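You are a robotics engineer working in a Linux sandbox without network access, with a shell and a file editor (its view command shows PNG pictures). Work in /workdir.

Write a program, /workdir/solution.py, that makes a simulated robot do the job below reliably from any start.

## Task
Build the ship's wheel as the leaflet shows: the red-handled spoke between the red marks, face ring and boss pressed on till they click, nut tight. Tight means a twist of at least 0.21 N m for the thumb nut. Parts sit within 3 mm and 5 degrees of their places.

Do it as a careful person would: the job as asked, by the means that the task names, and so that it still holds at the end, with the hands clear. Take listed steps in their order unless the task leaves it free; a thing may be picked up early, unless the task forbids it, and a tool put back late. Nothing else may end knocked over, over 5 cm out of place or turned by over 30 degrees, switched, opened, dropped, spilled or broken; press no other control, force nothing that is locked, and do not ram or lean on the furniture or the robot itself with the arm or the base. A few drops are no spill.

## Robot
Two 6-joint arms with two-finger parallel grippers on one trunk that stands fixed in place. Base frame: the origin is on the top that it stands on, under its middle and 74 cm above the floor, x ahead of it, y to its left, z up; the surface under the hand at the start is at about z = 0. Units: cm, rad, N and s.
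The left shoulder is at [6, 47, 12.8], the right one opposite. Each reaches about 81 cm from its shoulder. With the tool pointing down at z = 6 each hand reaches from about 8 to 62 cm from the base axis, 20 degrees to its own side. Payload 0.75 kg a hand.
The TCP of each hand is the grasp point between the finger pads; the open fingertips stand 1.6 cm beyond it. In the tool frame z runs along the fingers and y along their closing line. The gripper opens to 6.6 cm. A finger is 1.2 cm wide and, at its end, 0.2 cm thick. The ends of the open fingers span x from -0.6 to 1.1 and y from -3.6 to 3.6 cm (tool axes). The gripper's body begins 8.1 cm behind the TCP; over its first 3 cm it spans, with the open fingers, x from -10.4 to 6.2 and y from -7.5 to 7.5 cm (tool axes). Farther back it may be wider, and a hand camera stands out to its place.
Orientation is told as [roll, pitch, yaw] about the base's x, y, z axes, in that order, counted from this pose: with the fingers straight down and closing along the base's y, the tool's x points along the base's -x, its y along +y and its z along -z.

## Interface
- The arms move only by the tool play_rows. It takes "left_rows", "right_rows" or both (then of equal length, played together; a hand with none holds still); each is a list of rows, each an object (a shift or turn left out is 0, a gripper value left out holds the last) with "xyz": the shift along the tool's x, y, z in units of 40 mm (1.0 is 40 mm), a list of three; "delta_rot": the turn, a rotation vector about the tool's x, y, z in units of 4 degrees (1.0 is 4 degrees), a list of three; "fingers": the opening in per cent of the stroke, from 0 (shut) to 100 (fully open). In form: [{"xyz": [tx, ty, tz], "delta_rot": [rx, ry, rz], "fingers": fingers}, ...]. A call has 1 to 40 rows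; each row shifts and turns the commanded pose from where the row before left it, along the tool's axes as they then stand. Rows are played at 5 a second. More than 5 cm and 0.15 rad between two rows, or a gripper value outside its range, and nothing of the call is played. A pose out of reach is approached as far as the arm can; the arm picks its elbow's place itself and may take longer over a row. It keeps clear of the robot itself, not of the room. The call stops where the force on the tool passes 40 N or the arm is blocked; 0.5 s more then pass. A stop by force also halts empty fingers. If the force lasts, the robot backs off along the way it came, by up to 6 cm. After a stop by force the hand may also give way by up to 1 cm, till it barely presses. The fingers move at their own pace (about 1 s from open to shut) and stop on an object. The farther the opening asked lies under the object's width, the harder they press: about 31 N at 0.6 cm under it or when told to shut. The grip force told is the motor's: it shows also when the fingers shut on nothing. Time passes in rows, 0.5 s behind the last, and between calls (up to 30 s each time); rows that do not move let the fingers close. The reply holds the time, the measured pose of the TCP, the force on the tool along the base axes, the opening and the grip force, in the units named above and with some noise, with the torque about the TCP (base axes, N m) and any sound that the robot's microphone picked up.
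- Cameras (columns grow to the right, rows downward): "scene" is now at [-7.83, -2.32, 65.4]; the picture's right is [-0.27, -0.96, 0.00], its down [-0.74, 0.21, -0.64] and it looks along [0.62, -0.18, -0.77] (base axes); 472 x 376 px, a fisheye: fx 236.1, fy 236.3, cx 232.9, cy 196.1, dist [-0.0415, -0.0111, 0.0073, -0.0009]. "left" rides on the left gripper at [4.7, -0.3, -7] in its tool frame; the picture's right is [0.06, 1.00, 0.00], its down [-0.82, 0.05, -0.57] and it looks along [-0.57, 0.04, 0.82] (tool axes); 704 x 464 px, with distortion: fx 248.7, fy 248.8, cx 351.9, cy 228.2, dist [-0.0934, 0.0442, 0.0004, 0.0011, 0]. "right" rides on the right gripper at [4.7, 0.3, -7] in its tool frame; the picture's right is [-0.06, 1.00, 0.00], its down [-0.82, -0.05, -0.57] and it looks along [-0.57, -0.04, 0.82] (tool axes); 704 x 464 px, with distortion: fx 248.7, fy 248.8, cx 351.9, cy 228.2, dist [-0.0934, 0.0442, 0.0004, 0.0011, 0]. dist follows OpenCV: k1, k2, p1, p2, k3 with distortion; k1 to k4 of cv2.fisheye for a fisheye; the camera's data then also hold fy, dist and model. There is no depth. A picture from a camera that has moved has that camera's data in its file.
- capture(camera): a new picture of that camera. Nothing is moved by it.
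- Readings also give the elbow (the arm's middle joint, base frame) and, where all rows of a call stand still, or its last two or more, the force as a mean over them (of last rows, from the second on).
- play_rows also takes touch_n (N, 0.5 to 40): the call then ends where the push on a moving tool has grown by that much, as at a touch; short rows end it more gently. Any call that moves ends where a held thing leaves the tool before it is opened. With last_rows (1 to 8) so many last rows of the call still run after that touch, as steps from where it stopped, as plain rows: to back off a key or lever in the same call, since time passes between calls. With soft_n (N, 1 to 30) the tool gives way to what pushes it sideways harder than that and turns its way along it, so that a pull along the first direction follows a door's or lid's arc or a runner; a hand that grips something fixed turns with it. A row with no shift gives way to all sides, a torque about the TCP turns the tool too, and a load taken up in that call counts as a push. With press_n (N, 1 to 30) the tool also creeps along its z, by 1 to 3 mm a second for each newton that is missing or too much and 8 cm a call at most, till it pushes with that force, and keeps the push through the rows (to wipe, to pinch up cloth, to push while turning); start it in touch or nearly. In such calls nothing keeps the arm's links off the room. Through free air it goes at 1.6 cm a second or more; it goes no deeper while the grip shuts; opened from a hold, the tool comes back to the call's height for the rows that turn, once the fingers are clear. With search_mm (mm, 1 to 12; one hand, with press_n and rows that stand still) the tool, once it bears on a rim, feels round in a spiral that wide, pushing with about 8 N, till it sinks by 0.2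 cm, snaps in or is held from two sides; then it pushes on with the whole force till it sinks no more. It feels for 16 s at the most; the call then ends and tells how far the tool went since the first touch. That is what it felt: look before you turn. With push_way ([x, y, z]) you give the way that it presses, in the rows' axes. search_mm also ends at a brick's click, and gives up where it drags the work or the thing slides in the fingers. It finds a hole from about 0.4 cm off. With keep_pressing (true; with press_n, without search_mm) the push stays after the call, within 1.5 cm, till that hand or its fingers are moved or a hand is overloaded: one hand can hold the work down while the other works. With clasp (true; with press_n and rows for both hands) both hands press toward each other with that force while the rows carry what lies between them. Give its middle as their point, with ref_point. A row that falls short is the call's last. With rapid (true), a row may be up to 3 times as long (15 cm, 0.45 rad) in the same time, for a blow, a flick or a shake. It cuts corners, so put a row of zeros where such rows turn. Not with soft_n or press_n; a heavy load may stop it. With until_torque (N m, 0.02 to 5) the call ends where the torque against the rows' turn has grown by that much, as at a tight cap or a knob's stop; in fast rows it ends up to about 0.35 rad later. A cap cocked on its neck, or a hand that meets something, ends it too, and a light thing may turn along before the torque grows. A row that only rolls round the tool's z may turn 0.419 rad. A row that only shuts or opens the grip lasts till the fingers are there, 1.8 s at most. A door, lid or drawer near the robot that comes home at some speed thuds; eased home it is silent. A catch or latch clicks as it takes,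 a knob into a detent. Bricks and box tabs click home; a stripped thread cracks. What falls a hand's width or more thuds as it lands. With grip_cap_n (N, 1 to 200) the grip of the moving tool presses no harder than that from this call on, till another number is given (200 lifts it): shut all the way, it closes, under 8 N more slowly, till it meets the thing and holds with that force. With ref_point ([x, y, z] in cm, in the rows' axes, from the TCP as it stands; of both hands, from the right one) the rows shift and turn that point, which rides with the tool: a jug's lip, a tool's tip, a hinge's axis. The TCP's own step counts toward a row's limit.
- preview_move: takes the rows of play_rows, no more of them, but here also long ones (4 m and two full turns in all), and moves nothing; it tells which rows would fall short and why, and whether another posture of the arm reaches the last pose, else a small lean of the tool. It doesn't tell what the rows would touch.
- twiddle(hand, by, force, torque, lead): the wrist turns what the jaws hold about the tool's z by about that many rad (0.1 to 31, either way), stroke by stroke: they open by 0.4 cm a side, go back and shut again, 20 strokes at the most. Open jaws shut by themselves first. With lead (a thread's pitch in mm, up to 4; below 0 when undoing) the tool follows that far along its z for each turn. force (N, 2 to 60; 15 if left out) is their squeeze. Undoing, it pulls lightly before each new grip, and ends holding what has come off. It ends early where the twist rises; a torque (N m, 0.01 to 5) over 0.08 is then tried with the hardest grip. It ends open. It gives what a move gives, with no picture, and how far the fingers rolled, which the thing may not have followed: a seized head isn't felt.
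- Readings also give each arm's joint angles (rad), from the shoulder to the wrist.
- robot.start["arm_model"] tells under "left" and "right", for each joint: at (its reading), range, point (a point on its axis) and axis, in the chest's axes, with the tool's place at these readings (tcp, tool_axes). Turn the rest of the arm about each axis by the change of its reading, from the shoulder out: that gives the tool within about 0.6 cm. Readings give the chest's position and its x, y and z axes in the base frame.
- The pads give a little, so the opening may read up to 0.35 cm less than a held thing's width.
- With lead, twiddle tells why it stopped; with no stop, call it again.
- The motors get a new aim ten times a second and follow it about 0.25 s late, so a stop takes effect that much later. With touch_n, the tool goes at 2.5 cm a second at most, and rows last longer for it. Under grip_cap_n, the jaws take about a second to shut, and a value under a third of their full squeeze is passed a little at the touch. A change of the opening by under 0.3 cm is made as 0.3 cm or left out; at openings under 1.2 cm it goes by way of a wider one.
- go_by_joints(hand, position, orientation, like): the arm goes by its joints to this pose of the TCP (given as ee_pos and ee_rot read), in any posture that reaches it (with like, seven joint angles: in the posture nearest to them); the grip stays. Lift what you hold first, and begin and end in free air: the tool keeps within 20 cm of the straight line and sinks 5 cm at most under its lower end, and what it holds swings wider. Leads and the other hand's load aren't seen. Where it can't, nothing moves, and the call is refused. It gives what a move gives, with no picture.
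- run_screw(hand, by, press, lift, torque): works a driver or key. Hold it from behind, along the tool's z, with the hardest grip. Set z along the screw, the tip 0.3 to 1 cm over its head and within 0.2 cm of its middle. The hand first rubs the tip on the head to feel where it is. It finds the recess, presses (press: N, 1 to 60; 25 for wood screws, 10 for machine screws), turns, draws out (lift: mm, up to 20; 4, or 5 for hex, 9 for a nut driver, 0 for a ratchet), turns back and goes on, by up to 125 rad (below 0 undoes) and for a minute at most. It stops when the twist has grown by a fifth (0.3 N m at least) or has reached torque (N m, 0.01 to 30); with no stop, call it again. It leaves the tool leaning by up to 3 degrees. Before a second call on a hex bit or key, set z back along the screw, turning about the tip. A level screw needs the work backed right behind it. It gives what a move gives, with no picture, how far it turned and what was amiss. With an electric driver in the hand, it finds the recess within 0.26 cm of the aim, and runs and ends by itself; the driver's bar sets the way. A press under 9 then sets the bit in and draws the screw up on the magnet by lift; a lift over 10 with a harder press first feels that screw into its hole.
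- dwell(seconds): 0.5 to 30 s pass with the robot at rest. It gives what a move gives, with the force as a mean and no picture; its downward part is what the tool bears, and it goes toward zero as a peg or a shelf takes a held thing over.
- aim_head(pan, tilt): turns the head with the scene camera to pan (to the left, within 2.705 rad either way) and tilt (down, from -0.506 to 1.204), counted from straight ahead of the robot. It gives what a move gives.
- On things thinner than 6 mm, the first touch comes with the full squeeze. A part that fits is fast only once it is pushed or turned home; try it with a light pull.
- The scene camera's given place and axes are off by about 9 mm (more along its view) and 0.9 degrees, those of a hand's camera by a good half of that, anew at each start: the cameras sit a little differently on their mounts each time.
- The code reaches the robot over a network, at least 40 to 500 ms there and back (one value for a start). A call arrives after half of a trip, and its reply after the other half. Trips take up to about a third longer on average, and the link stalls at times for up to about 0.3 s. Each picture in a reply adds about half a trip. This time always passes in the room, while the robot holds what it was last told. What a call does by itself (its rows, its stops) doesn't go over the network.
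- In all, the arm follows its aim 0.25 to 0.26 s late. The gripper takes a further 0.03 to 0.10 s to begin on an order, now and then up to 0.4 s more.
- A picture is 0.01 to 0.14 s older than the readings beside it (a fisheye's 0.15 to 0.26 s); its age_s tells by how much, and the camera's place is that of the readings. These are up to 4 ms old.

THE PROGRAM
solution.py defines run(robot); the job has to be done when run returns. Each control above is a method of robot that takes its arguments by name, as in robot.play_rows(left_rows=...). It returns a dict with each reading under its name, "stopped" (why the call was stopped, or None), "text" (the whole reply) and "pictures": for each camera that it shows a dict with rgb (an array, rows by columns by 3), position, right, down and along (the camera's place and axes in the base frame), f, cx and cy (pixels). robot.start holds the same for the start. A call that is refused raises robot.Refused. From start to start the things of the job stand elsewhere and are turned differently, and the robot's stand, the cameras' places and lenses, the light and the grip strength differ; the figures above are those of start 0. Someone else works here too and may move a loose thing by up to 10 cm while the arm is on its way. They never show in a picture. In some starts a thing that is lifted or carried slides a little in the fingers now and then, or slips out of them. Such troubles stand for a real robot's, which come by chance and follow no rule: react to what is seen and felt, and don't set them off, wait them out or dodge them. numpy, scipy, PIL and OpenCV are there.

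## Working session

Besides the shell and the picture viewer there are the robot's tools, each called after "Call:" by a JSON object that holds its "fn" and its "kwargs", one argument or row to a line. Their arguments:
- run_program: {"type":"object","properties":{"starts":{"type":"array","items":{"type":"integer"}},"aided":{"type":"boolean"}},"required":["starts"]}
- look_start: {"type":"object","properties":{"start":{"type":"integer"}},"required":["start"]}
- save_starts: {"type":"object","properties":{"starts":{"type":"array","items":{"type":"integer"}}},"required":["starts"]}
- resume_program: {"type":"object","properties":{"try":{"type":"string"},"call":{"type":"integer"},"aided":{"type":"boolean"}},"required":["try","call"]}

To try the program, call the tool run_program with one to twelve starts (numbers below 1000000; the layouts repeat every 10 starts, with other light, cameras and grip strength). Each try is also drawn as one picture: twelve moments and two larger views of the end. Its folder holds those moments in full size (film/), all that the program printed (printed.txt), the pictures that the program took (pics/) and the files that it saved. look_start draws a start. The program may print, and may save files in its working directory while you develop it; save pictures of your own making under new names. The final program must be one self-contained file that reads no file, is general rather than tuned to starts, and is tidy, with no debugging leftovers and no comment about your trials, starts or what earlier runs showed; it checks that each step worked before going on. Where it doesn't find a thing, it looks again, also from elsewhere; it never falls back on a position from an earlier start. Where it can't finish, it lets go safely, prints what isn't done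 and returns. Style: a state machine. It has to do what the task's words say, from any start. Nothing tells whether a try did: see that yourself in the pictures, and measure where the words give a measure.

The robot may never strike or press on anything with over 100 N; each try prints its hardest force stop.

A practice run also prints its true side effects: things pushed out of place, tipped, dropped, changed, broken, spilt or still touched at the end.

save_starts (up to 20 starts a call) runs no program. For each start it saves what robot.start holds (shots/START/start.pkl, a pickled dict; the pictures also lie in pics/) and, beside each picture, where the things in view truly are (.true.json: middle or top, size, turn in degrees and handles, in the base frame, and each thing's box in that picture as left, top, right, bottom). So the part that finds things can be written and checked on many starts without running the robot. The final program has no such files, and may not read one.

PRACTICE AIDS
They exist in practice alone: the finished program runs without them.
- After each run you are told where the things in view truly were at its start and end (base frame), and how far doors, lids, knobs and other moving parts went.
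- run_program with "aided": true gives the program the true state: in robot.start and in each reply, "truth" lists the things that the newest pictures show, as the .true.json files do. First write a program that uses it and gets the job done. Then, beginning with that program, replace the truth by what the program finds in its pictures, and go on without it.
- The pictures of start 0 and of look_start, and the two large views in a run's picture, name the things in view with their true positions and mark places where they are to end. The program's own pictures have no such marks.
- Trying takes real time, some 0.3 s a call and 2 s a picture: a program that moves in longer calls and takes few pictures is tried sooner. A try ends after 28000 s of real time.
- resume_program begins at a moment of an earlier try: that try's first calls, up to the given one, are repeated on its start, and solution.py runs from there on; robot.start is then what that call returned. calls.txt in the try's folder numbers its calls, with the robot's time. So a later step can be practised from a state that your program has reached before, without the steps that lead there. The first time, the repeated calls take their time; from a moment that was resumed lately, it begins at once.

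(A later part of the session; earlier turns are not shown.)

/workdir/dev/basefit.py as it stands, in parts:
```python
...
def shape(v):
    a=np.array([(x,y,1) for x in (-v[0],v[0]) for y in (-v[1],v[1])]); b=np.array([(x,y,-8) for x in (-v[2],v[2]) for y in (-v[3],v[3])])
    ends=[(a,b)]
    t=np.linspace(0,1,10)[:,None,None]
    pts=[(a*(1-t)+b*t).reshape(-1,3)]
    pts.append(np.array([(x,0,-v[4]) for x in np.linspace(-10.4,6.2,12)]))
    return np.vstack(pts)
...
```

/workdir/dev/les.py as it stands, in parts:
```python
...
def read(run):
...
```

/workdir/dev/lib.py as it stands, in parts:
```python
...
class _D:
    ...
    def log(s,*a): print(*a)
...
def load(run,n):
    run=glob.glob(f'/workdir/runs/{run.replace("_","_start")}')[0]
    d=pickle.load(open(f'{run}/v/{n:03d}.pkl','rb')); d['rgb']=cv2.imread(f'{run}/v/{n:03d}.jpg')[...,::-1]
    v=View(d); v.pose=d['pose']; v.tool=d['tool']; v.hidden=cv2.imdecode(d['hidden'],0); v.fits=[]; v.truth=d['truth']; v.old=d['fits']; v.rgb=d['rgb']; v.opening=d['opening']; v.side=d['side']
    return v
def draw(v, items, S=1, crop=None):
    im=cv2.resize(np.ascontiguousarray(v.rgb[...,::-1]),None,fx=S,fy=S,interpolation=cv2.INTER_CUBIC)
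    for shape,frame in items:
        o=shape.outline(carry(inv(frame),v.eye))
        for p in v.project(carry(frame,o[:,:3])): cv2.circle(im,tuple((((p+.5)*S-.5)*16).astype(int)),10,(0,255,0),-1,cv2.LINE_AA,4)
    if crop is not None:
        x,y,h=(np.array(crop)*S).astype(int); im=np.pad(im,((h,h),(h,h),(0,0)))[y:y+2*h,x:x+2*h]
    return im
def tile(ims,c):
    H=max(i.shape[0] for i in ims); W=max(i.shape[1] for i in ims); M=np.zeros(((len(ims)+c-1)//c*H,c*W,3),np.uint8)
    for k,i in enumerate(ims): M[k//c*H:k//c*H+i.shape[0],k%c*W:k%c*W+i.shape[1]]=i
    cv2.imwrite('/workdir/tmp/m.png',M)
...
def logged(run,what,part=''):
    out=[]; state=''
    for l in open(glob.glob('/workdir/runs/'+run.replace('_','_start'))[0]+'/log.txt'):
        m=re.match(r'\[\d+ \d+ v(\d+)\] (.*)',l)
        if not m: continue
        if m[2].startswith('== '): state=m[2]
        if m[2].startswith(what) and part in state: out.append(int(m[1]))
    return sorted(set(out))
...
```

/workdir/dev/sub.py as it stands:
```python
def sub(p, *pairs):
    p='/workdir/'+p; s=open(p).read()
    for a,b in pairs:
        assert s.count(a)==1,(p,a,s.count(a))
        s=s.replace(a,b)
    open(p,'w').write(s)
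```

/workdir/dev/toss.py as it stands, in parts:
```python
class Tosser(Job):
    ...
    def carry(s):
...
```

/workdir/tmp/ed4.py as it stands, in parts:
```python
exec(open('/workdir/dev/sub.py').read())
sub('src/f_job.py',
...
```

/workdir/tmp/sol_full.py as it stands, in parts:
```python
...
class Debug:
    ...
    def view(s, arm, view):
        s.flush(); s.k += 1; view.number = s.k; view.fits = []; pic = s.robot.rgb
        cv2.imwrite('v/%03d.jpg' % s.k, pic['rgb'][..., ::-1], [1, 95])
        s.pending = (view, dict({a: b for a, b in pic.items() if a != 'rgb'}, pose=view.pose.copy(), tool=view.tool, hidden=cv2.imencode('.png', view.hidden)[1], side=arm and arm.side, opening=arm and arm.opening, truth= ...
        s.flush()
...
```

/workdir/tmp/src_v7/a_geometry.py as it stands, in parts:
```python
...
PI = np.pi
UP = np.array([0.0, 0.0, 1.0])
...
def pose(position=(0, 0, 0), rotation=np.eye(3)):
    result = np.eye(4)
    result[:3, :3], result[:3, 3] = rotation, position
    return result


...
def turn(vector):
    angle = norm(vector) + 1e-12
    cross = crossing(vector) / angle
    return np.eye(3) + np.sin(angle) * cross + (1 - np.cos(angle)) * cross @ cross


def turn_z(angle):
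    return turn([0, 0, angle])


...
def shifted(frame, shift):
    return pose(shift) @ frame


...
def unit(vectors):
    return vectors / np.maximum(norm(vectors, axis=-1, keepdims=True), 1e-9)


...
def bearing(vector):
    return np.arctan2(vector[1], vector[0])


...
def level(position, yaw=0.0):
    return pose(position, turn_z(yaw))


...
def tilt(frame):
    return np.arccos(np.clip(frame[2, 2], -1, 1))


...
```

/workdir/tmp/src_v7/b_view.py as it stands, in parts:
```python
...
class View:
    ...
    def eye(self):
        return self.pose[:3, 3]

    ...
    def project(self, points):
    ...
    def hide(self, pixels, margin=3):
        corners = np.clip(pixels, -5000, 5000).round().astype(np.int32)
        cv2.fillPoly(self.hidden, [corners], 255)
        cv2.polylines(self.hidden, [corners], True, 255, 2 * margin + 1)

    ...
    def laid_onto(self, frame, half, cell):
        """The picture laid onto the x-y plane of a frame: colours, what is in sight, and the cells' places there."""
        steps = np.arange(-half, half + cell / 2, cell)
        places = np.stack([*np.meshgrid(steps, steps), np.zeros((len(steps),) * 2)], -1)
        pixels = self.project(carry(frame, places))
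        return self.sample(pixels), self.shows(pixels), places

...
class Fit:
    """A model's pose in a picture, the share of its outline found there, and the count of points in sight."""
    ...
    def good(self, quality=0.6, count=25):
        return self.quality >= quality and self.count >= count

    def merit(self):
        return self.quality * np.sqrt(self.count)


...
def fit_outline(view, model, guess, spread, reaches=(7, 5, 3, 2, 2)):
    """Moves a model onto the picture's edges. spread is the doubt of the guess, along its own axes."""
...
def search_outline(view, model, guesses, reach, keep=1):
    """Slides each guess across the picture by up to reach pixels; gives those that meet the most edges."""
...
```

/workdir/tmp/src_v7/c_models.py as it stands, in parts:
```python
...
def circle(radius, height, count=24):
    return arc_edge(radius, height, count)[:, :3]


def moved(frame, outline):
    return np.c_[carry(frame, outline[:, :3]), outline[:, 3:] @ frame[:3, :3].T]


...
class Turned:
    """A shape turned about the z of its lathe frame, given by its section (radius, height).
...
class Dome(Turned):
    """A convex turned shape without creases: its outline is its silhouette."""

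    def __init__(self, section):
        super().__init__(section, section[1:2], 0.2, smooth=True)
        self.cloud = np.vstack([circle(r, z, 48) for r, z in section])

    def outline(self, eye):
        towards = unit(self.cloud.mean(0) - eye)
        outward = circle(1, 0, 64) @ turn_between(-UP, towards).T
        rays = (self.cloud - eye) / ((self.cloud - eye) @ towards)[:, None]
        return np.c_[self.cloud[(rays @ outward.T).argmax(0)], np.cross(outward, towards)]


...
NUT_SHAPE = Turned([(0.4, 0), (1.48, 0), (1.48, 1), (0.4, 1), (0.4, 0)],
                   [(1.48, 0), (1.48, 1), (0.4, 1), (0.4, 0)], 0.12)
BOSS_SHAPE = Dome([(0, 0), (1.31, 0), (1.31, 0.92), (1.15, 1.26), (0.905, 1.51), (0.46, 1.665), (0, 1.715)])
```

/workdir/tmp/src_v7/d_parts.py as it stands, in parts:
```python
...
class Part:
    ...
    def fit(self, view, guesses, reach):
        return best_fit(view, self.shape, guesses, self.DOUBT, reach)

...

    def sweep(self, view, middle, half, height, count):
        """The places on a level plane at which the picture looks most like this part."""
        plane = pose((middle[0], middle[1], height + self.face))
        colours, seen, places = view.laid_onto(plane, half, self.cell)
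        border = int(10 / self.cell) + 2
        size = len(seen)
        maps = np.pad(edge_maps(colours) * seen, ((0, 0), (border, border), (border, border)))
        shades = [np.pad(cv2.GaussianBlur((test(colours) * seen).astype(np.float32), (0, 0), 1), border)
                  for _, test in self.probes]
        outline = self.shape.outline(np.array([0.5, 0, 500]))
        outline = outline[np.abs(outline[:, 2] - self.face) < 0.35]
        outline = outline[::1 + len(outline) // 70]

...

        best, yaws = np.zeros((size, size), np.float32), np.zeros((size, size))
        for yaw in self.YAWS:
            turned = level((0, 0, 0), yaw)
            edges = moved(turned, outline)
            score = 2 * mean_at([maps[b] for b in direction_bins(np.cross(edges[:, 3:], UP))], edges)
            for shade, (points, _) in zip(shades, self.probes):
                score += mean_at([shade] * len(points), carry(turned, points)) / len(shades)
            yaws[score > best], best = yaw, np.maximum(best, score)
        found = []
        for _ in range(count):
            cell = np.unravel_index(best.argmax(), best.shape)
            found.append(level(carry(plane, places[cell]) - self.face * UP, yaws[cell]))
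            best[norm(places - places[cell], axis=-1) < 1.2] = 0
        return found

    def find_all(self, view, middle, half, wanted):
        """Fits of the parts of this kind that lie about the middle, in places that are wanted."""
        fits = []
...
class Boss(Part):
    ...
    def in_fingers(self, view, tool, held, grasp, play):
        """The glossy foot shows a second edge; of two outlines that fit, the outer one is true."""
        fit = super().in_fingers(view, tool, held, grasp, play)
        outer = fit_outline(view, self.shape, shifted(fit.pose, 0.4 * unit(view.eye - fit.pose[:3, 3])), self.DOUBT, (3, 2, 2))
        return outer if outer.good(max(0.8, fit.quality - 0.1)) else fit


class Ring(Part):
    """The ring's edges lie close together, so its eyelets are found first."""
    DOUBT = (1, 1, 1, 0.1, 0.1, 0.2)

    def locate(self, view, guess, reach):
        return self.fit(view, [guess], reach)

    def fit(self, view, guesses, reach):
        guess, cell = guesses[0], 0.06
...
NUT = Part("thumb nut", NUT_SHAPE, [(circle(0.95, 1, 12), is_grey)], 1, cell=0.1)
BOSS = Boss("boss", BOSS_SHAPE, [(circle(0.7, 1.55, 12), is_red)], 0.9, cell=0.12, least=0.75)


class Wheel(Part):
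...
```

```bash
cd /workdir; export OMP_NUM_THREADS=1 OPENBLAS_NUM_THREADS=1; cat > tmp/t2.py <<'E'
exec(open('/workdir/dev/lib.py').read())
class Laid:
    def __init__(s, shape, att): s.shape, s.att, s.radius = shape, att, shape.radius
    def outline(s, eye): return moved(s.att, s.shape.outline(carry(inv(s.att), eye)))
NS=Turned([(0.4, 0), (1.48, 0), (1.48, 1), (0.4, 1), (0.4, 0)],[(1.48, 0), (1.48, 1), (0.4, 1), (0.4, 0)], 0.12, smooth=True)
for nm,S in (('plain',NUT_SHAPE),('smooth',NS)):
  L=Laid(S, pose(rotation=turn([0,PI/2,0]))@pose(-.5*UP))
  print(nm)
  for n in (93,94,96,97,99,101,102,107,110):
    v=load('043_122',n)
    c=np.array([36.0,-23.1,2.4]); t=time.time()
    v.hide(v.project(circle(14,2)+[29.7,1.7,0]))
    G=[level((33+x,-14+y,1.9),yaw) for x in (-12,0,12) for y in (-12,0,12) for yaw in np.arange(12)*PI/12]
    R=search_outline(v,L,G,50,8)
    F=[]
    for g in R:
        ray=g[:3,3]-v.eye; g=pose(v.eye+ray*(1.9-v.eye[2])/ray[2],g[:3,:3])
        F.append(fit_outline(v,L,g,(1,1,1,.001,.1,.2),(4,3,2,2)))
    print(n,round(time.time()-t,2),[(round(float(f.quality),2),f.count,round(float(norm((f.pose[:3,3]-c)[:2])),1),round(float(f.pose[2,3]),1)) for f in F])
E
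python3 tmp/t2.py
```

```text
plain
93 0.93 [(0.67, 150, 2.4, 2.2), (0.69, 145, 9.5, 1.9), (0.88, 172, 18.3, 1.1), (0.65, 150, 7.9, 1.8), (0.42, 140, 8.9, 1.6), (0.42, 139, 5.2, 1.8), (0.68, 145, 4.0, 1.9), (0.9, 178, 18.4, 1.1)]
94 0.58 [(0.65, 150, 3.2, 1.9), (0.69, 150, 17.9, 1.8), (0.71, 143, 7.0, 1.8), (0.89, 150, 3.8, 2.0), (0.42, 139, 6.5, 1.9), (0.35, 139, 7.9, 2.3), (0.83, 150, 18.4, 2.2), (0.5, 139, 9.0, 1.6)]
96 0.63 [(0.79, 150, 7.2, 2.0), (0.26, 140, 14.9, 2.1), (0.24, 139, 13.8, 2.1), (0.53, 139, 4.5, 1.7), (0.65, 150, 17.2, 2.0), (0.36, 140, 13.8, 1.7), (0.53, 143, 7.5, 1.9), (0.46, 140, 5.2, 1.9)]
97 0.51 [(0.65, 150, 6.5, 1.7), (0.72, 149, 17.0, 1.9), (0.71, 143, 7.3, 1.9), (0.92, 143, 5.0, 2.9), (0.37, 139, 7.2, 2.0), (0.37, 139, 9.0, 1.9), (0.29, 139, 7.7, 2.0), (0.75, 150, 17.7, 2.1)]
99 0.56 [(0.77, 153, 6.6, 1.6), (0.62, 140, 4.3, 2.3), (0.27, 140, 13.9, 2.0), (0.37, 139, 13.9, 2.0), (0.75, 153, 19.0, 2.0), (0.41, 140, 4.3, 1.8), (0.19, 139, 14.2, 2.0), (0.56, 172, 9.2, 1.5)]
101 0.56 [(0.71, 139, 2.6, 2.8), (0.83, 141, 5.1, 2.7), (0.47, 140, 3.1, 2.0), (0.42, 139, 10.8, 2.1), (1.0, 71, 18.6, 1.9), (0.53, 141, 4.5, 1.5), (0.51, 139, 4.3, 1.9), (0.33, 140, 7.5, 2.0)]
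102 0.52 [(0.65, 150, 6.6, 1.8), (0.74, 150, 17.9, 2.1), (0.8, 143, 7.0, 1.9), (0.92, 143, 4.8, 2.9), (0.43, 139, 7.1, 2.0), (0.35, 139, 7.4, 2.0), (0.49, 140, 10.5, 1.8), (0.89, 150, 18.0, 2.3)]
107 0.49 [(0.65, 150, 5.7, 1.9), (0.83, 150, 17.5, 2.0), (0.7, 142, 7.4, 1.9), (0.84, 140, 4.9, 3.3), (0.49, 140, 4.7, 1.8), (0.43, 139, 9.3, 1.7), (0.91, 150, 18.2, 2.1), (0.29, 139, 7.6, 1.7)]
110 0.53 [(0.62, 140, 2.4, 2.3), (0.74, 159, 17.5, 1.8), (0.66, 140, 4.9, 2.3), (0.71, 143, 13.4, 1.9), (0.26, 140, 13.5, 2.0), (0.43, 159, 7.8, 1.8), (0.38, 139, 6.7, 1.7), (0.37, 139, 7.9, 2.1)]
smooth
93 0.49 [(0.78, 157, 2.3, 3.3), (0.64, 161, 8.8, 1.9), (0.79, 166, 17.0, 1.9), (0.18, 155, 8.2, 1.7), (0.46, 156, 9.7, 1.9), (0.39, 155, 5.1, 1.8), (0.64, 161, 4.1, 2.0), (0.48, 155, 25.0, 2.0)]
94 0.5 [(0.58, 166, 3.2, 1.9), (0.61, 166, 17.3, 1.7), (0.7, 159, 7.1, 1.9), (0.81, 166, 3.9, 2.0), (0.37, 155, 7.9, 2.2), (0.48, 155, 9.0, 1.6), (0.61, 157, 10.2, 2.0), (0.77, 165, 16.9, 2.0)]
96 0.55 [(0.78, 166, 6.3, 2.1), (0.3, 155, 14.9, 1.9), (0.25, 155, 13.8, 1.8), (0.75, 178, 3.9, 0.3), (0.3, 155, 13.8, 2.2), (0.6, 166, 16.9, 2.0), (0.5, 159, 7.5, 1.9), (0.7, 155, 25.2, 2.3)]
97 0.52 [(0.6, 166, 6.4, 1.7), (0.67, 166, 17.1, 1.9), (0.68, 159, 7.4, 1.8), (0.87, 159, 5.0, 2.9), (0.36, 155, 7.9, 2.2), (0.4, 155, 8.9, 1.9), (0.35, 155, 7.2, 2.0), (0.7, 166, 16.8, 1.9)]
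99 0.59 [(0.69, 169, 6.7, 1.9), (0.3, 155, 13.7, 2.1), (0.52, 155, 4.4, 1.2), (0.34, 156, 13.6, 1.5), (0.3, 155, 13.9, 1.9), (0.67, 169, 17.3, 1.9), (0.54, 188, 9.2, 1.4), (0.72, 155, 24.9, 1.5)]
101 0.52 [(0.77, 158, 2.1, 3.2), (0.77, 157, 5.1, 2.8), (0.41, 155, 10.9, 1.7), (0.97, 72, 18.5, 1.8), (0.41, 156, 3.0, 2.0), (0.48, 157, 4.5, 1.5), (0.36, 155, 8.0, 2.3), (0.41, 155, 4.4, 1.9)]
102 0.51 [(0.59, 166, 6.6, 1.8), (0.78, 159, 7.1, 2.1), (0.64, 166, 17.7, 2.0), (0.91, 159, 5.0, 2.9), (0.32, 155, 7.4, 2.0), (0.37, 155, 7.1, 2.0), (0.46, 156, 10.5, 1.8), (0.78, 166, 17.4, 2.2)]
107 0.51 [(0.64, 165, 1.9, 2.3), (0.76, 165, 16.9, 2.0), (0.64, 158, 7.3, 1.9), (0.84, 157, 5.0, 3.1), (0.33, 155, 8.0, 2.1), (0.43, 155, 9.4, 1.7), (0.37, 155, 6.8, 1.9), (0.82, 166, 18.1, 2.0)]
110 0.54 [(0.53, 156, 2.3, 2.2), (0.67, 175, 17.5, 1.7), (0.65, 155, 5.0, 2.3), (0.25, 155, 13.7, 2.1), (0.75, 159, 0.7, 2.2), (0.27, 155, 13.7, 1.9), (0.22, 155, 13.7, 2.2), (0.38, 156, 7.8, 2.2)]
```

```bash
cd /workdir; export OMP_NUM_THREADS=1 OPENBLAS_NUM_THREADS=1; cat > tmp/ed.py <<'E'
exec(open('/workdir/dev/sub.py').read())
sub('src/c_models.py',
('''    """A convex turned shape without creases: its outline is its silhouette."""

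    def __init__(self, section):
        super().__init__(section, section[1:2], 0.2, smooth=True)
''','''    """A convex turned shape with a socket in its foot. From above, its outline is its silhouette."""

    def __init__(self, section, socket):
        super().__init__(section, [(socket, 0)], 0.1, smooth=True)
'''),
('''        return np.c_[self.cloud[(rays @ outward.T).argmax(0)], np.cross(outward, towards)]
''','''        silhouette = np.c_[self.cloud[(rays @ outward.T).argmax(0)], np.cross(outward, towards)]
        return np.vstack([silhouette, self.fixed]) if towards[2] > 0.4 else silhouette
'''),
('(0.46, 1.665), (0, 1.715)])','(0.46, 1.665), (0, 1.715)], 0.41)'))
sub('src/d_parts.py',
('''    def sweep(self, view, middle, half, height, count):
        """The places on a level plane at which the picture looks most like this part."""
        plane = pose((middle[0], middle[1], height + self.face))
        colours, seen, places = view.laid_onto(plane, half, self.cell)
        border''','''    def likeness(self, colours, seen):
        """For each cell of a plan view, how much it looks like this part, and at which turn."""
        border'''),
('''            yaws[score > best], best = yaw, np.maximum(best, score)
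        found = []
''','''            yaws[score > best], best = yaw, np.maximum(best, score)
        return best, yaws

    def sweep(self, view, middle, half, height, count):
        """The places on a level plane at which the picture looks most like this part."""
        plane = pose((middle[0], middle[1], height + self.face))
        colours, seen, places = view.laid_onto(plane, half, self.cell)
        best, yaws = self.likeness(colours, seen)
        found = []
'''),
('''        outer = fit_outline(view, self.shape, shifted(fit.pose, 0.4 * unit(view.eye - fit.pose[:3, 3])), self.DOUBT, (3, 2, 2))
''','''        nearer = shifted(fit.pose, 0.4 * unit(view.eye - fit.pose[:3, 3]))
        outer = fit_outline(view, self.shape, nearer, self.DOUBT, (3, 2, 2))
'''),
('''class Ring(Part):''','''class Fallen(Part):
    """A small part that may also have come to rest on its rim or upside down, tipped by one of the given angles."""
    DOUBT = (1, 1, 1, 0.15, 0.1, 0.001)
    MIDDLE = 0.5 * UP

    def __init__(self, upright, angles):
        super().__init__(upright.name, upright.shape, [(circle(0.6, 0.5, 12), upright.probes[0][1])], 0.5, (1.4,), 0.2)
        self.upright, self.angles = upright, angles

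    def looks_right(self, view, frame):
        return self.upright.looks_right(view, frame) if tilt(frame) < 1 else super().looks_right(view, frame)

    def confirms(self, view, fit):
        return self.upright.confirms(view, fit) if tilt(fit.pose) < 1 else super().confirms(view, fit)

    def likeness(self, colours, seen):
        """How much each cell has the part's colour and stands out from what is around it."""
        shades = np.clip(60 * np.log(colours + 12) - 140, 0, 255).astype(np.uint8)
        contrast = np.minimum(norm(cv2.absdiff(shades, cv2.medianBlur(shades, 35)), axis=-1), 50)
        return cv2.GaussianBlur(contrast * self.probes[0][1](colours) * seen, (0, 0), 3), np.zeros(seen.shape)

    def locate(self, view, guess, reach):
        middle = carry(guess, self.MIDDLE)
        spots = [middle + farther * unit(middle - view.eye) for farther in (0, -0.8, 0.8)]
        tumbled = [self.fit(view, [pose(spot, turn_z(yaw) @ turn([0, angle, 0])) @ pose(-self.MIDDLE) for spot in spots
                                   for yaw in np.arange(24 if angle < PI else 1) * PI / 12], reach)
                   for angle in self.angles]
        upright = self.upright.locate(view, guess if tilt(guess) < 1 else pose(middle - self.MIDDLE), reach)
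        return max([upright] + [fit for fit in tumbled if fit.good(0.7)], key=Fit.merit)

    def find_all(self, view, middle, half, wanted):
        return self.upright.find_all(view, middle, half, wanted) + super().find_all(view, middle, half, wanted)


class Ring(Part):'''),
('''cell=0.12, least=0.75)
''','''cell=0.12, least=0.75)
FALLEN = {NUT: Fallen(NUT, [PI / 2]), BOSS: Fallen(BOSS, [PI / 2, PI])}
'''))
E
python3 tmp/ed.py; cat > tmp/t2.py <<'E'
exec(open('/workdir/dev/lib.py').read())
cases=[('043_122',n,NUT) for n in (89,90,93,94,96,97,99,101,102,107,110)]
for run,part in (('045_121',BOSS),('045_122',BOSS),('045_124',BOSS),('045_125',BOSS),('045_124',NUT),('045_125',NUT)):
    cases+=[(run,n,part) for n in logged(run,'TIPPEDVIEW '+part.name[:4])]
for run,n,part in cases:
    v=load(run,n); T=[t for t in v.truth if t['name'].endswith(part.name)]
    if not T: continue
    c=np.array(T[0]['centre']); t=time.time()
    F=FALLEN[part].find_all(v,c+[3,4,0],20 if norm(v.eye-c)>22 else 12,lambda f: True)
    F.sort(key=lambda f:-f.merit())
    print(run,n,T[0]['tilt'],int(norm(v.eye-c)),round(time.time()-t,1),[(round(float(f.quality),2),f.count,round(float(norm((carry(f.pose,part.shape.height/2*UP)-c)[:2])),1),round(float(carry(f.pose,part.shape.height/2*UP)[2]-c[2]),1),int(np.degrees(tilt(f.pose)))) for f in F[:4]])
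E
python3 tmp/t2.py
```

```text
043_122 89 0 32 1.9 [(0.9, 146, 0.9, -0.5, 2), (0.9, 146, 0.9, -0.6, 2)]
043_122 90 0 13 1.6 [(0.85, 142, 0.8, 0.1, 0), (0.85, 142, 0.8, 0.1, 0)]
043_122 93 90 30 4.0 [(0.7, 150, 22.9, -1.3, 96)]
043_122 94 90 32 4.5 [(0.9, 150, 16.8, -1.6, 82), (0.78, 150, 17.2, -0.4, 86), (0.55, 146, 18.7, -0.7, 1), (0.55, 145, 18.7, -1.6, 1)]
043_122 96 90 35 4.6 [(0.74, 145, 20.8, -1.2, 89)]
043_122 97 90 32 4.6 [(0.59, 145, 18.4, -1.1, 2)]
043_122 99 90 35 4.6 [(0.77, 150, 20.7, -0.6, 88), (0.74, 153, 16.6, -0.4, 82)]
043_122 101 90 34 4.7 [(0.6, 142, 22.4, 2.3, 14), (0.56, 142, 23.8, -0.6, 0)]
043_122 102 90 32 4.6 [(0.85, 150, 17.3, -0.2, 85), (0.83, 143, 16.7, -1.2, 82)]
043_122 107 90 31 4.7 [(0.87, 150, 17.2, -0.4, 85), (0.58, 145, 18.5, -0.8, 1), (0.57, 145, 18.6, -1.1, 0), (0.55, 145, 18.1, 0.9, 14)]
043_122 110 90 34 4.8 [(0.78, 149, 19.9, 0.5, 93), (0.72, 159, 16.3, -0.7, 84), (0.6, 139, 21.8, 2.5, 12)]
045_121 15 171 30 0.7 [(1.0, 89, 1.3, -0.7, 177), (1.0, 64, 1.3, -0.3, 0)]
045_121 16 171 32 1.3 [(1.0, 89, 1.6, -1.5, 175), (1.0, 64, 1.7, -0.9, 0)]
045_121 17 171 31 1.0 [(0.97, 89, 1.4, -1.1, 167), (0.97, 64, 1.5, -1.2, 0)]
045_121 18 171 16 0.7 [(0.96, 89, 1.3, -0.3, 177), (0.92, 64, 1.4, 0.4, 0)]
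045_121 19 171 16 0.6 [(0.96, 89, 1.3, -0.3, 179), (0.94, 64, 1.3, 0.5, 0)]
045_121 20 171 16 0.6 [(0.97, 89, 1.3, -0.3, 178), (0.94, 64, 1.3, 0.5, 0)]
045_122 15 180 30 0.7 [(1.0, 89, 0.8, -0.6, 177), (1.0, 64, 0.8, 0.2, 0)]
045_122 16 180 32 1.3 [(1.0, 89, 1.0, -1.3, 171), (1.0, 64, 1.1, -0.8, 0)]
045_122 17 180 31 0.8 []
045_122 18 180 16 0.5 [(1.0, 89, 0.7, 0.0, 177), (1.0, 64, 0.7, 0.8, 0)]
045_122 19 180 16 0.5 [(1.0, 89, 0.7, -0.1, 179), (1.0, 64, 0.7, 0.7, 0)]
045_122 20 180 16 0.5 [(1.0, 89, 0.6, -0.0, 178), (1.0, 64, 0.6, 0.7, 0)]
045_124 34 180 31 0.7 [(1.0, 89, 0.5, -0.3, 178), (1.0, 64, 0.5, 0.3, 0)]
045_124 35 180 33 1.3 [(0.89, 89, 1.0, -1.7, 177)]
045_124 36 180 32 0.5 [(0.84, 64, 0.8, -0.3, 0)]
045_124 37 180 17 0.5 [(1.0, 89, 0.5, -0.0, 179), (1.0, 64, 0.5, 0.8, 0)]
045_124 38 180 17 0.5 [(1.0, 89, 0.6, -0.1, 179), (1.0, 64, 0.6, 0.8, 0)]
045_124 39 180 17 0.5 [(1.0, 89, 0.6, -0.0, 179), (1.0, 64, 0.6, 0.8, 0)]
045_125 12 82 29 1.1 []
045_125 13 82 31 0.8 [(0.75, 64, 1.1, -1.4, 0)]
045_125 14 82 31 1.2 [(0.88, 64, 0.7, -1.8, 90)]
045_125 15 82 15 1.0 [(0.86, 64, 0.6, -1.2, 88)]
045_125 16 82 15 0.8 [(0.84, 64, 0.7, -1.2, 89)]
045_125 17 82 15 1.1 [(1.0, 64, 0.3, -0.4, 81)]
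045_124 52 180 30 2.6 [(1.0, 146, 0.5, -0.3, 1), (1.0, 145, 0.5, -0.3, 1)]
045_124 53 180 32 3.9 [(0.76, 145, 0.6, -0.9, 0)]
045_124 54 180 31 2.3 [(0.88, 146, 0.6, 0.3, 15), (0.71, 143, 14.1, -0.1, 68)]
045_124 55 180 16 1.9 [(0.96, 135, 0.5, 0.1, 0), (0.96, 135, 0.5, 0.1, 0)]
045_124 56 180 16 1.9 [(0.94, 133, 0.5, -0.1, 1), (0.93, 134, 0.5, -0.1, 1)]
045_124 57 180 16 1.7 [(0.95, 135, 0.5, 0.0, 1), (0.95, 135, 0.5, 0.0, 1)]
045_125 25 180 30 2.9 [(1.0, 146, 0.4, -0.3, 1), (0.71, 139, 17.9, 0.1, 83)]
045_125 26 180 32 3.1 [(0.92, 146, 0.4, -0.4, 2), (0.86, 159, 17.4, -0.5, 88)]
045_125 27 180 31 3.2 [(0.88, 146, 0.3, -0.1, 1)]
045_125 28 180 16 1.7 [(0.95, 135, 0.5, -0.1, 0)]
045_125 29 180 16 1.9 [(0.94, 136, 0.5, -0.1, 0), (0.94, 136, 0.5, -0.1, 0)]
045_125 30 180 16 1.7 [(0.93, 133, 0.5, -0.1, 1)]
```

```bash
cd /workdir; export OMP_NUM_THREADS=1 OPENBLAS_NUM_THREADS=1; cat > tmp/t3.py <<'E'
exec(open('/workdir/dev/lib.py').read())
ims=[]
P=FALLEN[NUT]
for run,n,c in (('043_122',93,(36,-23.1,2.4)),('043_122',96,(36,-23.1,2.4)),('045_125',26,(40.4,-26.4,1.4))):
    v=load(run,n); c=np.array(c)
    col,seen,pl=v.laid_onto(pose((c[0]+3,c[1]+4,1.9)),20,.2)
    b,_=P.likeness(col,seen)
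    ims+= [cv2.resize((col*seen[...,None])[...,::-1].clip(0,255).astype(np.uint8),None,fx=2,fy=2), cv2.resize(np.dstack([(b*6).clip(0,255).astype(np.uint8)]*3),None,fx=2,fy=2)]
    G=P.sweep(v,c+[3,4,0],20,1.4,40)
    print([(round(float(norm((g[:3,3]-c)[:2])),1),P.looks_right(v,g)) for g in G[:20]])
    g=min(G,key=lambda g:norm((g[:3,3]-c)[:2]))
    f=P.locate(v,g,6); print(f.quality,f.count,f.pose[:3,3],tilt(f.pose))
    mid=carry(g,P.MIDDLE); f=P.fit(v,[pose(mid,turn_z(y)@turn([0,PI/2,0]))@pose(-P.MIDDLE) for y in np.arange(24)*PI/12],6); print(f.quality,f.count,f.pose[:3,3],tilt(f.pose))
    p=v.project(c[None])[0]; ims.append(draw(v,[(NUT_SHAPE,f.pose)],8,(p[0],p[1],25)))
tile(ims,3)
E
python3 tmp/t3.py
```

```text
[(24.4, True), (23.2, True), (22.0, True), (18.9, True), (27.1, True), (25.1, True), (16.6, True), (16.7, True), (16.5, True), (28.4, True), (17.4, True), (24.3, True), (21.6, True), (16.3, True), (17.4, True), (18.9, True), (16.7, True), (23.9, True), (18.4, True), (19.5, True)]
0.4794520547945205 146 [34.09 -6.49  0.24] 0.010341150853542204
0.5251798561151079 139 [34.32 -6.42  2.11] 1.5458479475046027
[(20.6, True), (24.9, True), (20.7, True), (21.9, True), (16.4, True), (19.4, False), (20.0, True), (25.0, True), (21.6, True), (24.1, True), (26.1, True), (20.7, True), (23.1, True), (27.3, True), (16.2, True), (16.9, True), (21.1, True), (15.5, True), (12.1, True), (23.2, True)]
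0.3904109589041096 146 [ 31.71 -17.2    2.4 ] 0.010947706242409849
0.37142857142857144 140 [ 31.16 -17.02   2.07] 1.6311471155483126
[(19.3, True), (23.4, True), (17.7, True), (18.5, True), (19.7, True), (16.7, True), (18.8, True), (18.4, True), (15.4, True), (18.5, True), (20.5, True), (14.4, True), (24.6, True), (21.7, True), (20.3, True), (24.0, True), (21.6, True), (19.8, True), (19.9, True), (22.8, True)]
0.8095238095238095 126 [ 42.18 -29.19   1.29] 1.8367975450445457
0.8099173553719008 121 [ 41.94 -28.94   2.07] 1.836911822410379
```

View /workdir/tmp/m.png

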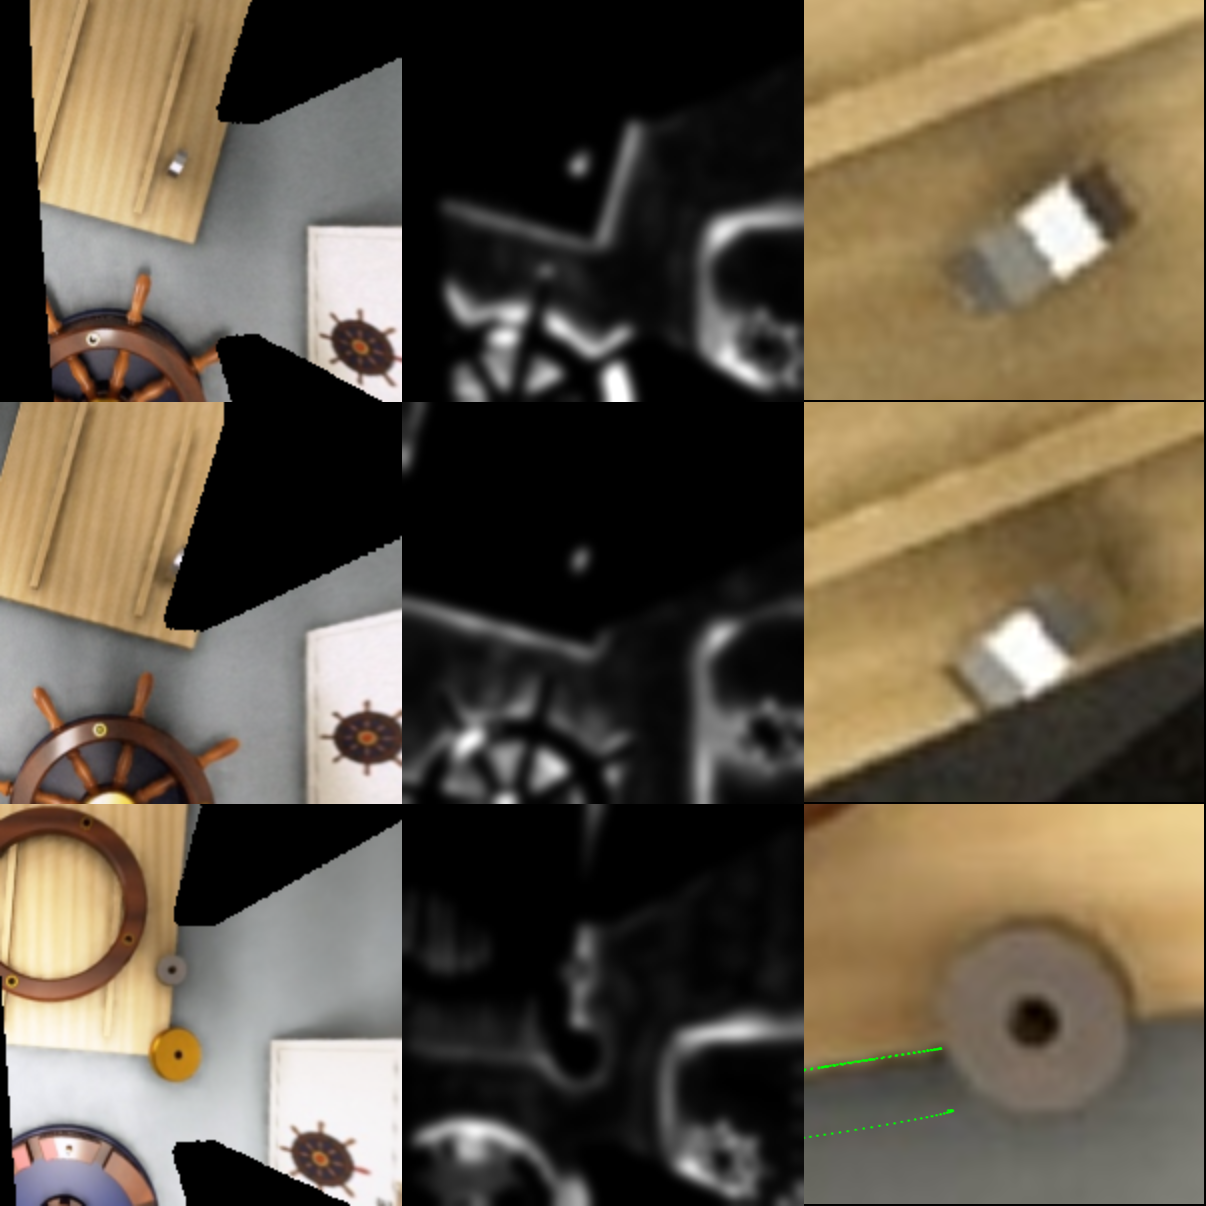

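```bash
cd /workdir; export OMP_NUM_THREADS=1 OPENBLAS_NUM_THREADS=1; cat > tmp/ed.py <<'E'
exec(open('/workdir/dev/sub.py').read())
sub('src/d_parts.py',
('''        """How much each cell has the part's colour and stands out from what is around it."""
        shades = np.clip(60 * np.log(colours + 12) - 140, 0, 255).astype(np.uint8)
        contrast = np.minimum(norm(cv2.absdiff(shades, cv2.medianBlur(shades, 35)), axis=-1), 50)
        return cv2.GaussianBlur(contrast * self.probes[0][1](colours) * seen, (0, 0), 3), np.zeros(seen.shape)
''','''        """How much each cell looks like a lone spot of the part's colour."""
        shades = np.clip(60 * np.log(colours + 12) - 140, 0, 255).astype(np.uint8)
        contrast = np.minimum(norm(cv2.absdiff(shades, cv2.medianBlur(shades, 45)), axis=-1), 50)
        spots = cv2.GaussianBlur(contrast * self.probes[0][1](colours) * seen, (0, 0), 3)
        around = cv2.dilate(spots, cv2.circle(np.zeros((27, 27), np.uint8), (13, 13), 13, 1))
        return spots - around - 3, np.zeros(seen.shape)
'''),
('''        for _ in range(count):
            cell = np.unravel_index(best.argmax(), best.shape)
''','''        while len(found) < count and (best.max() > 0 or not found):
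            cell = np.unravel_index(best.argmax(), best.shape)
'''))
E
python3 tmp/ed.py; python3 tmp/t2.py | grep -v "045_12[124] \(1\|2\|3\)"
```

```text
043_122 89 0 32 2.3 [(0.9, 146, 0.9, -0.5, 2), (0.9, 146, 0.9, -0.6, 2)]
043_122 90 0 13 1.5 [(0.85, 142, 0.8, 0.1, 0), (0.85, 141, 0.8, 0.1, 0)]
043_122 93 90 30 4.9 [(0.92, 172, 18.6, -1.3, 90), (0.72, 150, 22.8, 0.2, 83)]
043_122 94 90 32 5.5 [(0.79, 150, 17.1, 0.2, 86), (0.83, 100, 23.0, -0.7, 97), (0.55, 146, 18.7, -0.7, 1)]
043_122 96 90 35 4.5 [(0.74, 145, 20.8, -1.2, 89)]
043_122 97 90 32 4.6 [(0.82, 124, 23.0, -0.7, 98)]
043_122 99 90 35 4.5 [(0.8, 141, 21.0, -0.8, 101)]
043_122 101 90 34 4.5 [(0.6, 142, 22.4, 2.3, 14), (0.56, 142, 23.8, -0.6, 0)]
043_122 102 90 32 4.6 [(0.86, 150, 17.3, -0.3, 94), (0.75, 111, 23.2, -1.3, 97)]
043_122 107 90 31 4.7 [(0.91, 150, 17.3, -0.3, 94), (0.78, 124, 23.2, -1.3, 97), (0.57, 145, 18.6, -1.1, 0), (0.55, 145, 18.1, 0.9, 14)]
043_122 110 90 34 4.7 [(0.78, 143, 0.7, 0.1, 91), (0.74, 143, 20.7, -0.5, 86), (0.6, 139, 21.8, 2.5, 12)]
045_125 12 82 29 1.1 []
045_125 13 82 31 0.8 [(0.75, 64, 1.1, -1.4, 0)]
045_125 14 82 31 1.1 [(0.88, 64, 0.7, -1.8, 90)]
045_125 15 82 15 1.0 [(0.86, 64, 0.6, -1.2, 88)]
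045_125 16 82 15 0.9 [(0.84, 64, 0.7, -1.2, 89)]
045_125 17 82 15 1.0 [(1.0, 64, 0.3, -0.4, 81)]
045_124 52 180 30 2.4 [(1.0, 146, 0.5, -0.3, 1), (1.0, 145, 0.5, -0.3, 1)]
045_124 53 180 32 3.9 [(0.76, 145, 0.6, -0.9, 0)]
045_124 54 180 31 2.5 [(0.89, 145, 0.6, 0.3, 15), (0.88, 146, 0.6, 0.3, 15)]
045_124 55 180 16 1.9 [(0.96, 135, 0.5, 0.1, 0), (0.96, 135, 0.5, 0.1, 0)]
045_124 56 180 16 1.7 [(0.93, 134, 0.5, -0.1, 1), (0.93, 134, 0.5, -0.1, 1)]
045_124 57 180 16 1.7 [(0.95, 135, 0.5, 0.0, 1), (0.95, 135, 0.5, 0.0, 1)]
045_125 25 180 30 2.3 [(1.0, 146, 0.4, -0.3, 1), (1.0, 146, 0.4, -0.1, 1)]
045_125 26 180 32 2.9 [(0.92, 146, 0.4, -0.4, 2)]
045_125 27 180 31 2.6 [(0.88, 146, 0.3, -0.1, 1), (0.88, 145, 0.3, -0.1, 1)]
045_125 28 180 16 1.8 [(0.95, 135, 0.5, -0.1, 0), (0.95, 135, 0.5, -0.1, 0)]
045_125 29 180 16 1.9 [(0.94, 136, 0.5, -0.1, 0)]
045_125 30 180 16 1.4 [(0.93, 133, 0.5, -0.1, 1)]
```

```bash
cd /workdir; export OMP_NUM_THREADS=1 OPENBLAS_NUM_THREADS=1; cat > tmp/ed.py <<'E'
import re
s=open('/workdir/src/d_parts.py').read()
a=s.index('class Fallen(Part):'); b=s.index('class Ring(Part):')
s=s[:a]+'''class Tumbled(Part):
    """A small part that has come to rest on its rim or upside down, tipped by one of the given angles."""
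    DOUBT = (1, 1, 1, 0.15, 0.1, 0.001)
    MIDDLE = 0.5 * UP

    def __init__(self, part, colour, angles):
        super().__init__(part.name, part.shape, [(circle(0.6, 0.5, 12), colour)], 0.5, (1.4,), 0.2, 0.6)
        self.colour, self.angles = colour, angles

    def likeness(self, colours, seen):
        """How much each cell looks like a lone spot of the part's colour."""
        shades = np.clip(60 * np.log(colours + 12) - 140, 0, 255).astype(np.uint8)
        contrast = np.minimum(norm(cv2.absdiff(shades, cv2.medianBlur(shades, 45)), axis=-1), 50)
        spots = cv2.GaussianBlur(contrast * self.colour(colours) * seen, (0, 0), 3)
        around = cv2.dilate(spots, cv2.circle(np.zeros((27, 27), np.uint8), (13, 13), 13, 1))
        return spots - around - 3, np.zeros(seen.shape)

    def locate(self, view, guess, reach):
        middle = carry(guess, self.MIDDLE)
        spots = [middle + farther * unit(middle - view.eye) for farther in (0, -0.8, 0.8)]
        return max((self.fit(view, [pose(spot, turn_z(k * PI / 12) @ turn([0, angle, 0])) @ pose(-self.MIDDLE)
                                    for spot in spots for k in range(24 if angle < PI else 1)], reach)
                    for angle in self.angles), key=Fit.merit)


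'''+s[b:]
s=s.replace("FALLEN = {NUT: Fallen(NUT, [PI / 2]), BOSS: Fallen(BOSS, [PI / 2, PI])}","TUMBLED = {NUT: Tumbled(NUT, is_grey, [PI / 2]), BOSS: Tumbled(BOSS, is_red, [PI / 2, PI])}")
open('/workdir/src/d_parts.py','w').write(s)
E
python3 tmp/ed.py; cat > tmp/t2.py <<'E'
exec(open('/workdir/dev/lib.py').read())
cases=[('043_122',n,NUT) for n in (89,90,93,94,96,97,99,101,102,107,110)]
for run,part in (('045_122',BOSS),('045_125',BOSS),('045_124',NUT),('045_125',NUT)):
    cases+=[(run,n,part) for n in logged(run,'TIPPEDVIEW '+part.name[:4])]
W={'122':(29.7,1.7),'125':(29.9,-.3),'124':(25.2,8.2),'121':(24.8,1)}
for run,n,part in cases:
    v=load(run,n); T=[t for t in v.truth if t['name'].endswith(part.name)]
    if not T: continue
    c=np.array(T[0]['centre']); t=time.time(); far=norm(v.eye-c)>22
    F=TUMBLED[part].find_all(v,c+[3,4,0] if far else c,20 if far else 6,lambda f: f[0,3]<52 and norm(f[:2,3]-W[run[-3:]])>11)
    F.sort(key=lambda f:-f.merit())
    print(run,n,T[0]['tilt'],int(norm(v.eye-c)),round(time.time()-t,1),[(round(float(f.quality),2),f.count,round(float(norm((carry(f.pose,part.shape.height/2*UP)-c)[:2])),1),round(float(carry(f.pose,part.shape.height/2*UP)[2]-c[2]),1),int(np.degrees(tilt(f.pose))),int(np.degrees(bearing(f.pose[:,2])))) for f in F[:4]])
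E
python3 tmp/t2.py
```

```text
043_122 89 0 32 1.1 []
043_122 90 0 13 0.5 []
043_122 93 90 30 1.0 [(0.69, 143, 0.9, 0.3, 92, -152)]
043_122 94 90 32 1.0 [(0.79, 150, 17.1, 0.2, 86, -97), (0.77, 142, 1.0, -0.3, 90, -156)]
043_122 96 90 35 1.0 [(0.74, 159, 16.4, 0.8, 96, 76), (0.62, 97, 1.7, -0.9, 92, -150)]
043_122 97 90 32 1.0 [(0.83, 143, 0.6, 0.7, 90, -154), (0.7, 150, 17.3, -0.4, 86, -97)]
043_122 99 90 35 1.0 [(0.71, 159, 16.9, -0.4, 97, 75), (0.65, 98, 1.1, -0.3, 87, -144)]
043_122 101 90 34 1.0 [(0.65, 159, 18.7, -1.5, 87, 88)]
043_122 102 90 32 0.9 [(0.86, 150, 17.3, -0.3, 94, 83), (0.77, 143, 0.8, 0.3, 89, 24), (0.75, 111, 23.2, -1.3, 97, 158)]
043_122 107 90 31 0.9 [(0.97, 143, 0.7, 0.2, 89, 24), (0.91, 150, 17.3, -0.3, 94, 82), (0.78, 124, 23.2, -1.3, 97, 159)]
043_122 110 90 34 0.9 [(0.78, 143, 0.7, 0.1, 91, -147)]
045_122 15 180 30 0.3 [(1.0, 89, 0.8, -0.6, 177, -72)]
045_122 16 180 32 0.3 [(1.0, 89, 1.0, -1.3, 171, -68)]
045_122 17 180 31 0.0 []
045_122 18 180 16 0.3 [(1.0, 89, 0.7, 0.0, 178, -81)]
045_122 19 180 16 0.3 [(1.0, 89, 0.7, -0.1, 179, 100)]
045_122 20 180 16 0.3 [(1.0, 89, 0.6, -0.0, 179, -71)]
045_125 12 82 29 0.3 [(0.67, 64, 0.3, -0.5, 90, 163)]
045_125 13 82 31 0.3 [(0.67, 89, 1.2, -2.4, 175, -91)]
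045_125 14 82 31 0.3 [(0.88, 64, 0.7, -1.8, 90, 107)]
045_125 15 82 15 0.3 [(0.86, 64, 0.6, -1.2, 88, 76)]
045_125 16 82 15 0.3 [(0.84, 64, 0.7, -1.2, 89, 80)]
045_125 17 82 15 0.3 [(1.0, 64, 0.3, -0.4, 81, 89)]
045_124 52 180 30 1.0 []
045_124 53 180 32 1.0 []
045_124 54 180 31 0.9 []
045_124 55 180 16 0.8 []
045_124 56 180 16 0.9 []
045_124 57 180 16 0.7 [(0.65, 78, 5.8, -0.0, 91, 2)]
045_125 25 180 30 1.0 []
045_125 26 180 32 0.9 [(0.82, 130, 3.1, -0.3, 105, -175), (0.73, 150, 15.9, 0.6, 74, 4)]
045_125 27 180 31 0.5 []
045_125 28 180 16 0.9 [(0.68, 139, 5.1, -0.6, 96, -176)]
045_125 29 180 16 0.5 []
045_125 30 180 16 0.7 []
```

```bash
cd /workdir; export OMP_NUM_THREADS=1 OPENBLAS_NUM_THREADS=1; cat > tmp/t4.py <<'E'
exec(open('/workdir/dev/lib.py').read())
cases=[('043_122',n,NUT) for n in (89,90,93,94,96,97,99,101,102,107,110)]
for run,part in (('045_125',BOSS),('045_124',NUT),('045_125',NUT)):
    cases+=[(run,n,part) for n in logged(run,'TIPPEDVIEW '+part.name[:4])]
W={'122':(29.7,1.7),'125':(29.9,-.3),'124':(25.2,8.2),'121':(24.8,1)}
for run,n,part in cases:
    v=load(run,n); T=[t for t in v.truth if t['name'].endswith(part.name)]
    if not T: continue
    c=np.array(T[0]['centre']); P=TUMBLED[part]; m=c+[3,4,0]
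    col,seen,pl=v.laid_onto(pose((m[0],m[1],1.9)),20,.2); b,_=P.likeness(col,seen)
    G=[g for g in P.sweep(v,m,20,1.4,40) if g[0,3]<52 and norm(g[:2,3]-W[run[-3:]])>14.5]
    print(run,n,T[0]['tilt'],[(round(float(norm((g[:3,3]-c)[:2])),1),int(b[tuple(((g[:2,3]-m[:2]+20)/.2).round().astype(int)[::-1])])) for g in G[:7]])
E
python3 tmp/t4.py
```

```text
043_122 89 0 [(9.3, 30), (0.8, 15), (9.4, 9), (8.2, 6), (15.8, 2), (23.3, 2), (4.0, 2)]
043_122 90 0 [(0.6, 13), (27.8, 9), (10.7, 5), (27.0, 4), (13.9, 4), (4.7, 3), (1.6, 3)]
043_122 93 90 [(0.7, 19), (17.3, 6)]
043_122 94 90 [(0.6, 21), (16.9, 11), (7.1, 1), (22.1, 0)]
043_122 96 90 [(0.8, 13), (20.4, 13), (16.6, 11), (9.0, 2), (12.2, 2), (25.2, 1), (21.5, 0)]
043_122 97 90 [(0.6, 21), (16.5, 10), (21.9, 1)]
043_122 99 90 [(0.8, 16), (20.2, 13), (16.6, 7), (26.9, 3), (12.0, 3), (17.1, 2), (9.0, 1)]
043_122 101 90 [(0.8, 22), (8.6, 4), (16.6, 4), (12.4, 4), (10.7, 1), (22.5, 1), (22.9, 0)]
043_122 102 90 [(0.6, 21), (16.7, 12), (20.9, 2)]
043_122 107 90 [(0.6, 21), (16.7, 12), (20.9, 1), (7.1, 0)]
043_122 110 90 [(0.8, 23), (16.5, 12), (8.9, 3), (17.0, 1), (21.9, 0)]
045_125 12 82 [(0.3, 37), (1.1, 0)]
045_125 13 82 [(0.4, 39), (1.6, 1)]
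045_125 14 82 [(0.2, 34), (1.2, 2), (1.0, 2)]
045_125 15 82 [(0.4, 36)]
045_125 16 82 [(0.4, 35)]
045_125 17 82 [(0.3, 37), (1.1, 5)]
045_124 52 180 [(0.6, 17), (24.2, 16), (7.4, 9), (9.8, 7), (23.5, 5), (13.4, 5), (9.6, 4)]
045_124 53 180 [(24.0, 24), (19.0, 20), (0.6, 17), (9.6, 14), (17.3, 6), (18.0, 1), (23.8, 1)]
045_124 54 180 [(24.1, 18), (0.6, 10), (17.5, 8), (5.2, 6), (9.6, 4), (27.0, 2), (24.0, 2)]
045_124 55 180 [(0.8, 15), (9.7, 11), (5.5, 8), (9.6, 7), (16.8, 5), (23.4, 4), (10.1, 4)]
045_124 56 180 [(0.6, 21), (24.3, 16), (17.0, 13), (26.3, 10), (16.3, 10), (24.2, 8), (9.1, 7)]
045_124 57 180 [(5.2, 18), (0.6, 14), (9.6, 9), (18.8, 8), (16.5, 4), (17.5, 3), (10.8, 2)]
045_125 25 180 [(8.3, 6), (5.7, 5), (1.1, 3), (0.2, 2), (25.5, 0)]
045_125 26 180 [(22.7, 4), (2.2, 3), (15.6, 3), (14.3, 1), (10.5, 1), (12.4, 0), (2.2, 0)]
045_125 27 180 [(1.4, 10), (5.2, 7)]
045_125 28 180 [(10.8, 17), (7.1, 12), (0.6, 6), (5.9, 3), (12.0, 2), (0.6, 0), (16.8, 0)]
045_125 29 180 [(11.4, 11), (8.3, 8), (0.4, 7), (11.6, 5), (6.2, 1), (10.4, 0), (12.6, 0)]
045_125 30 180 [(9.1, 5), (5.7, 4), (0.9, 4), (13.0, 4), (0.4, 2), (13.4, 1), (11.8, 0)]
```

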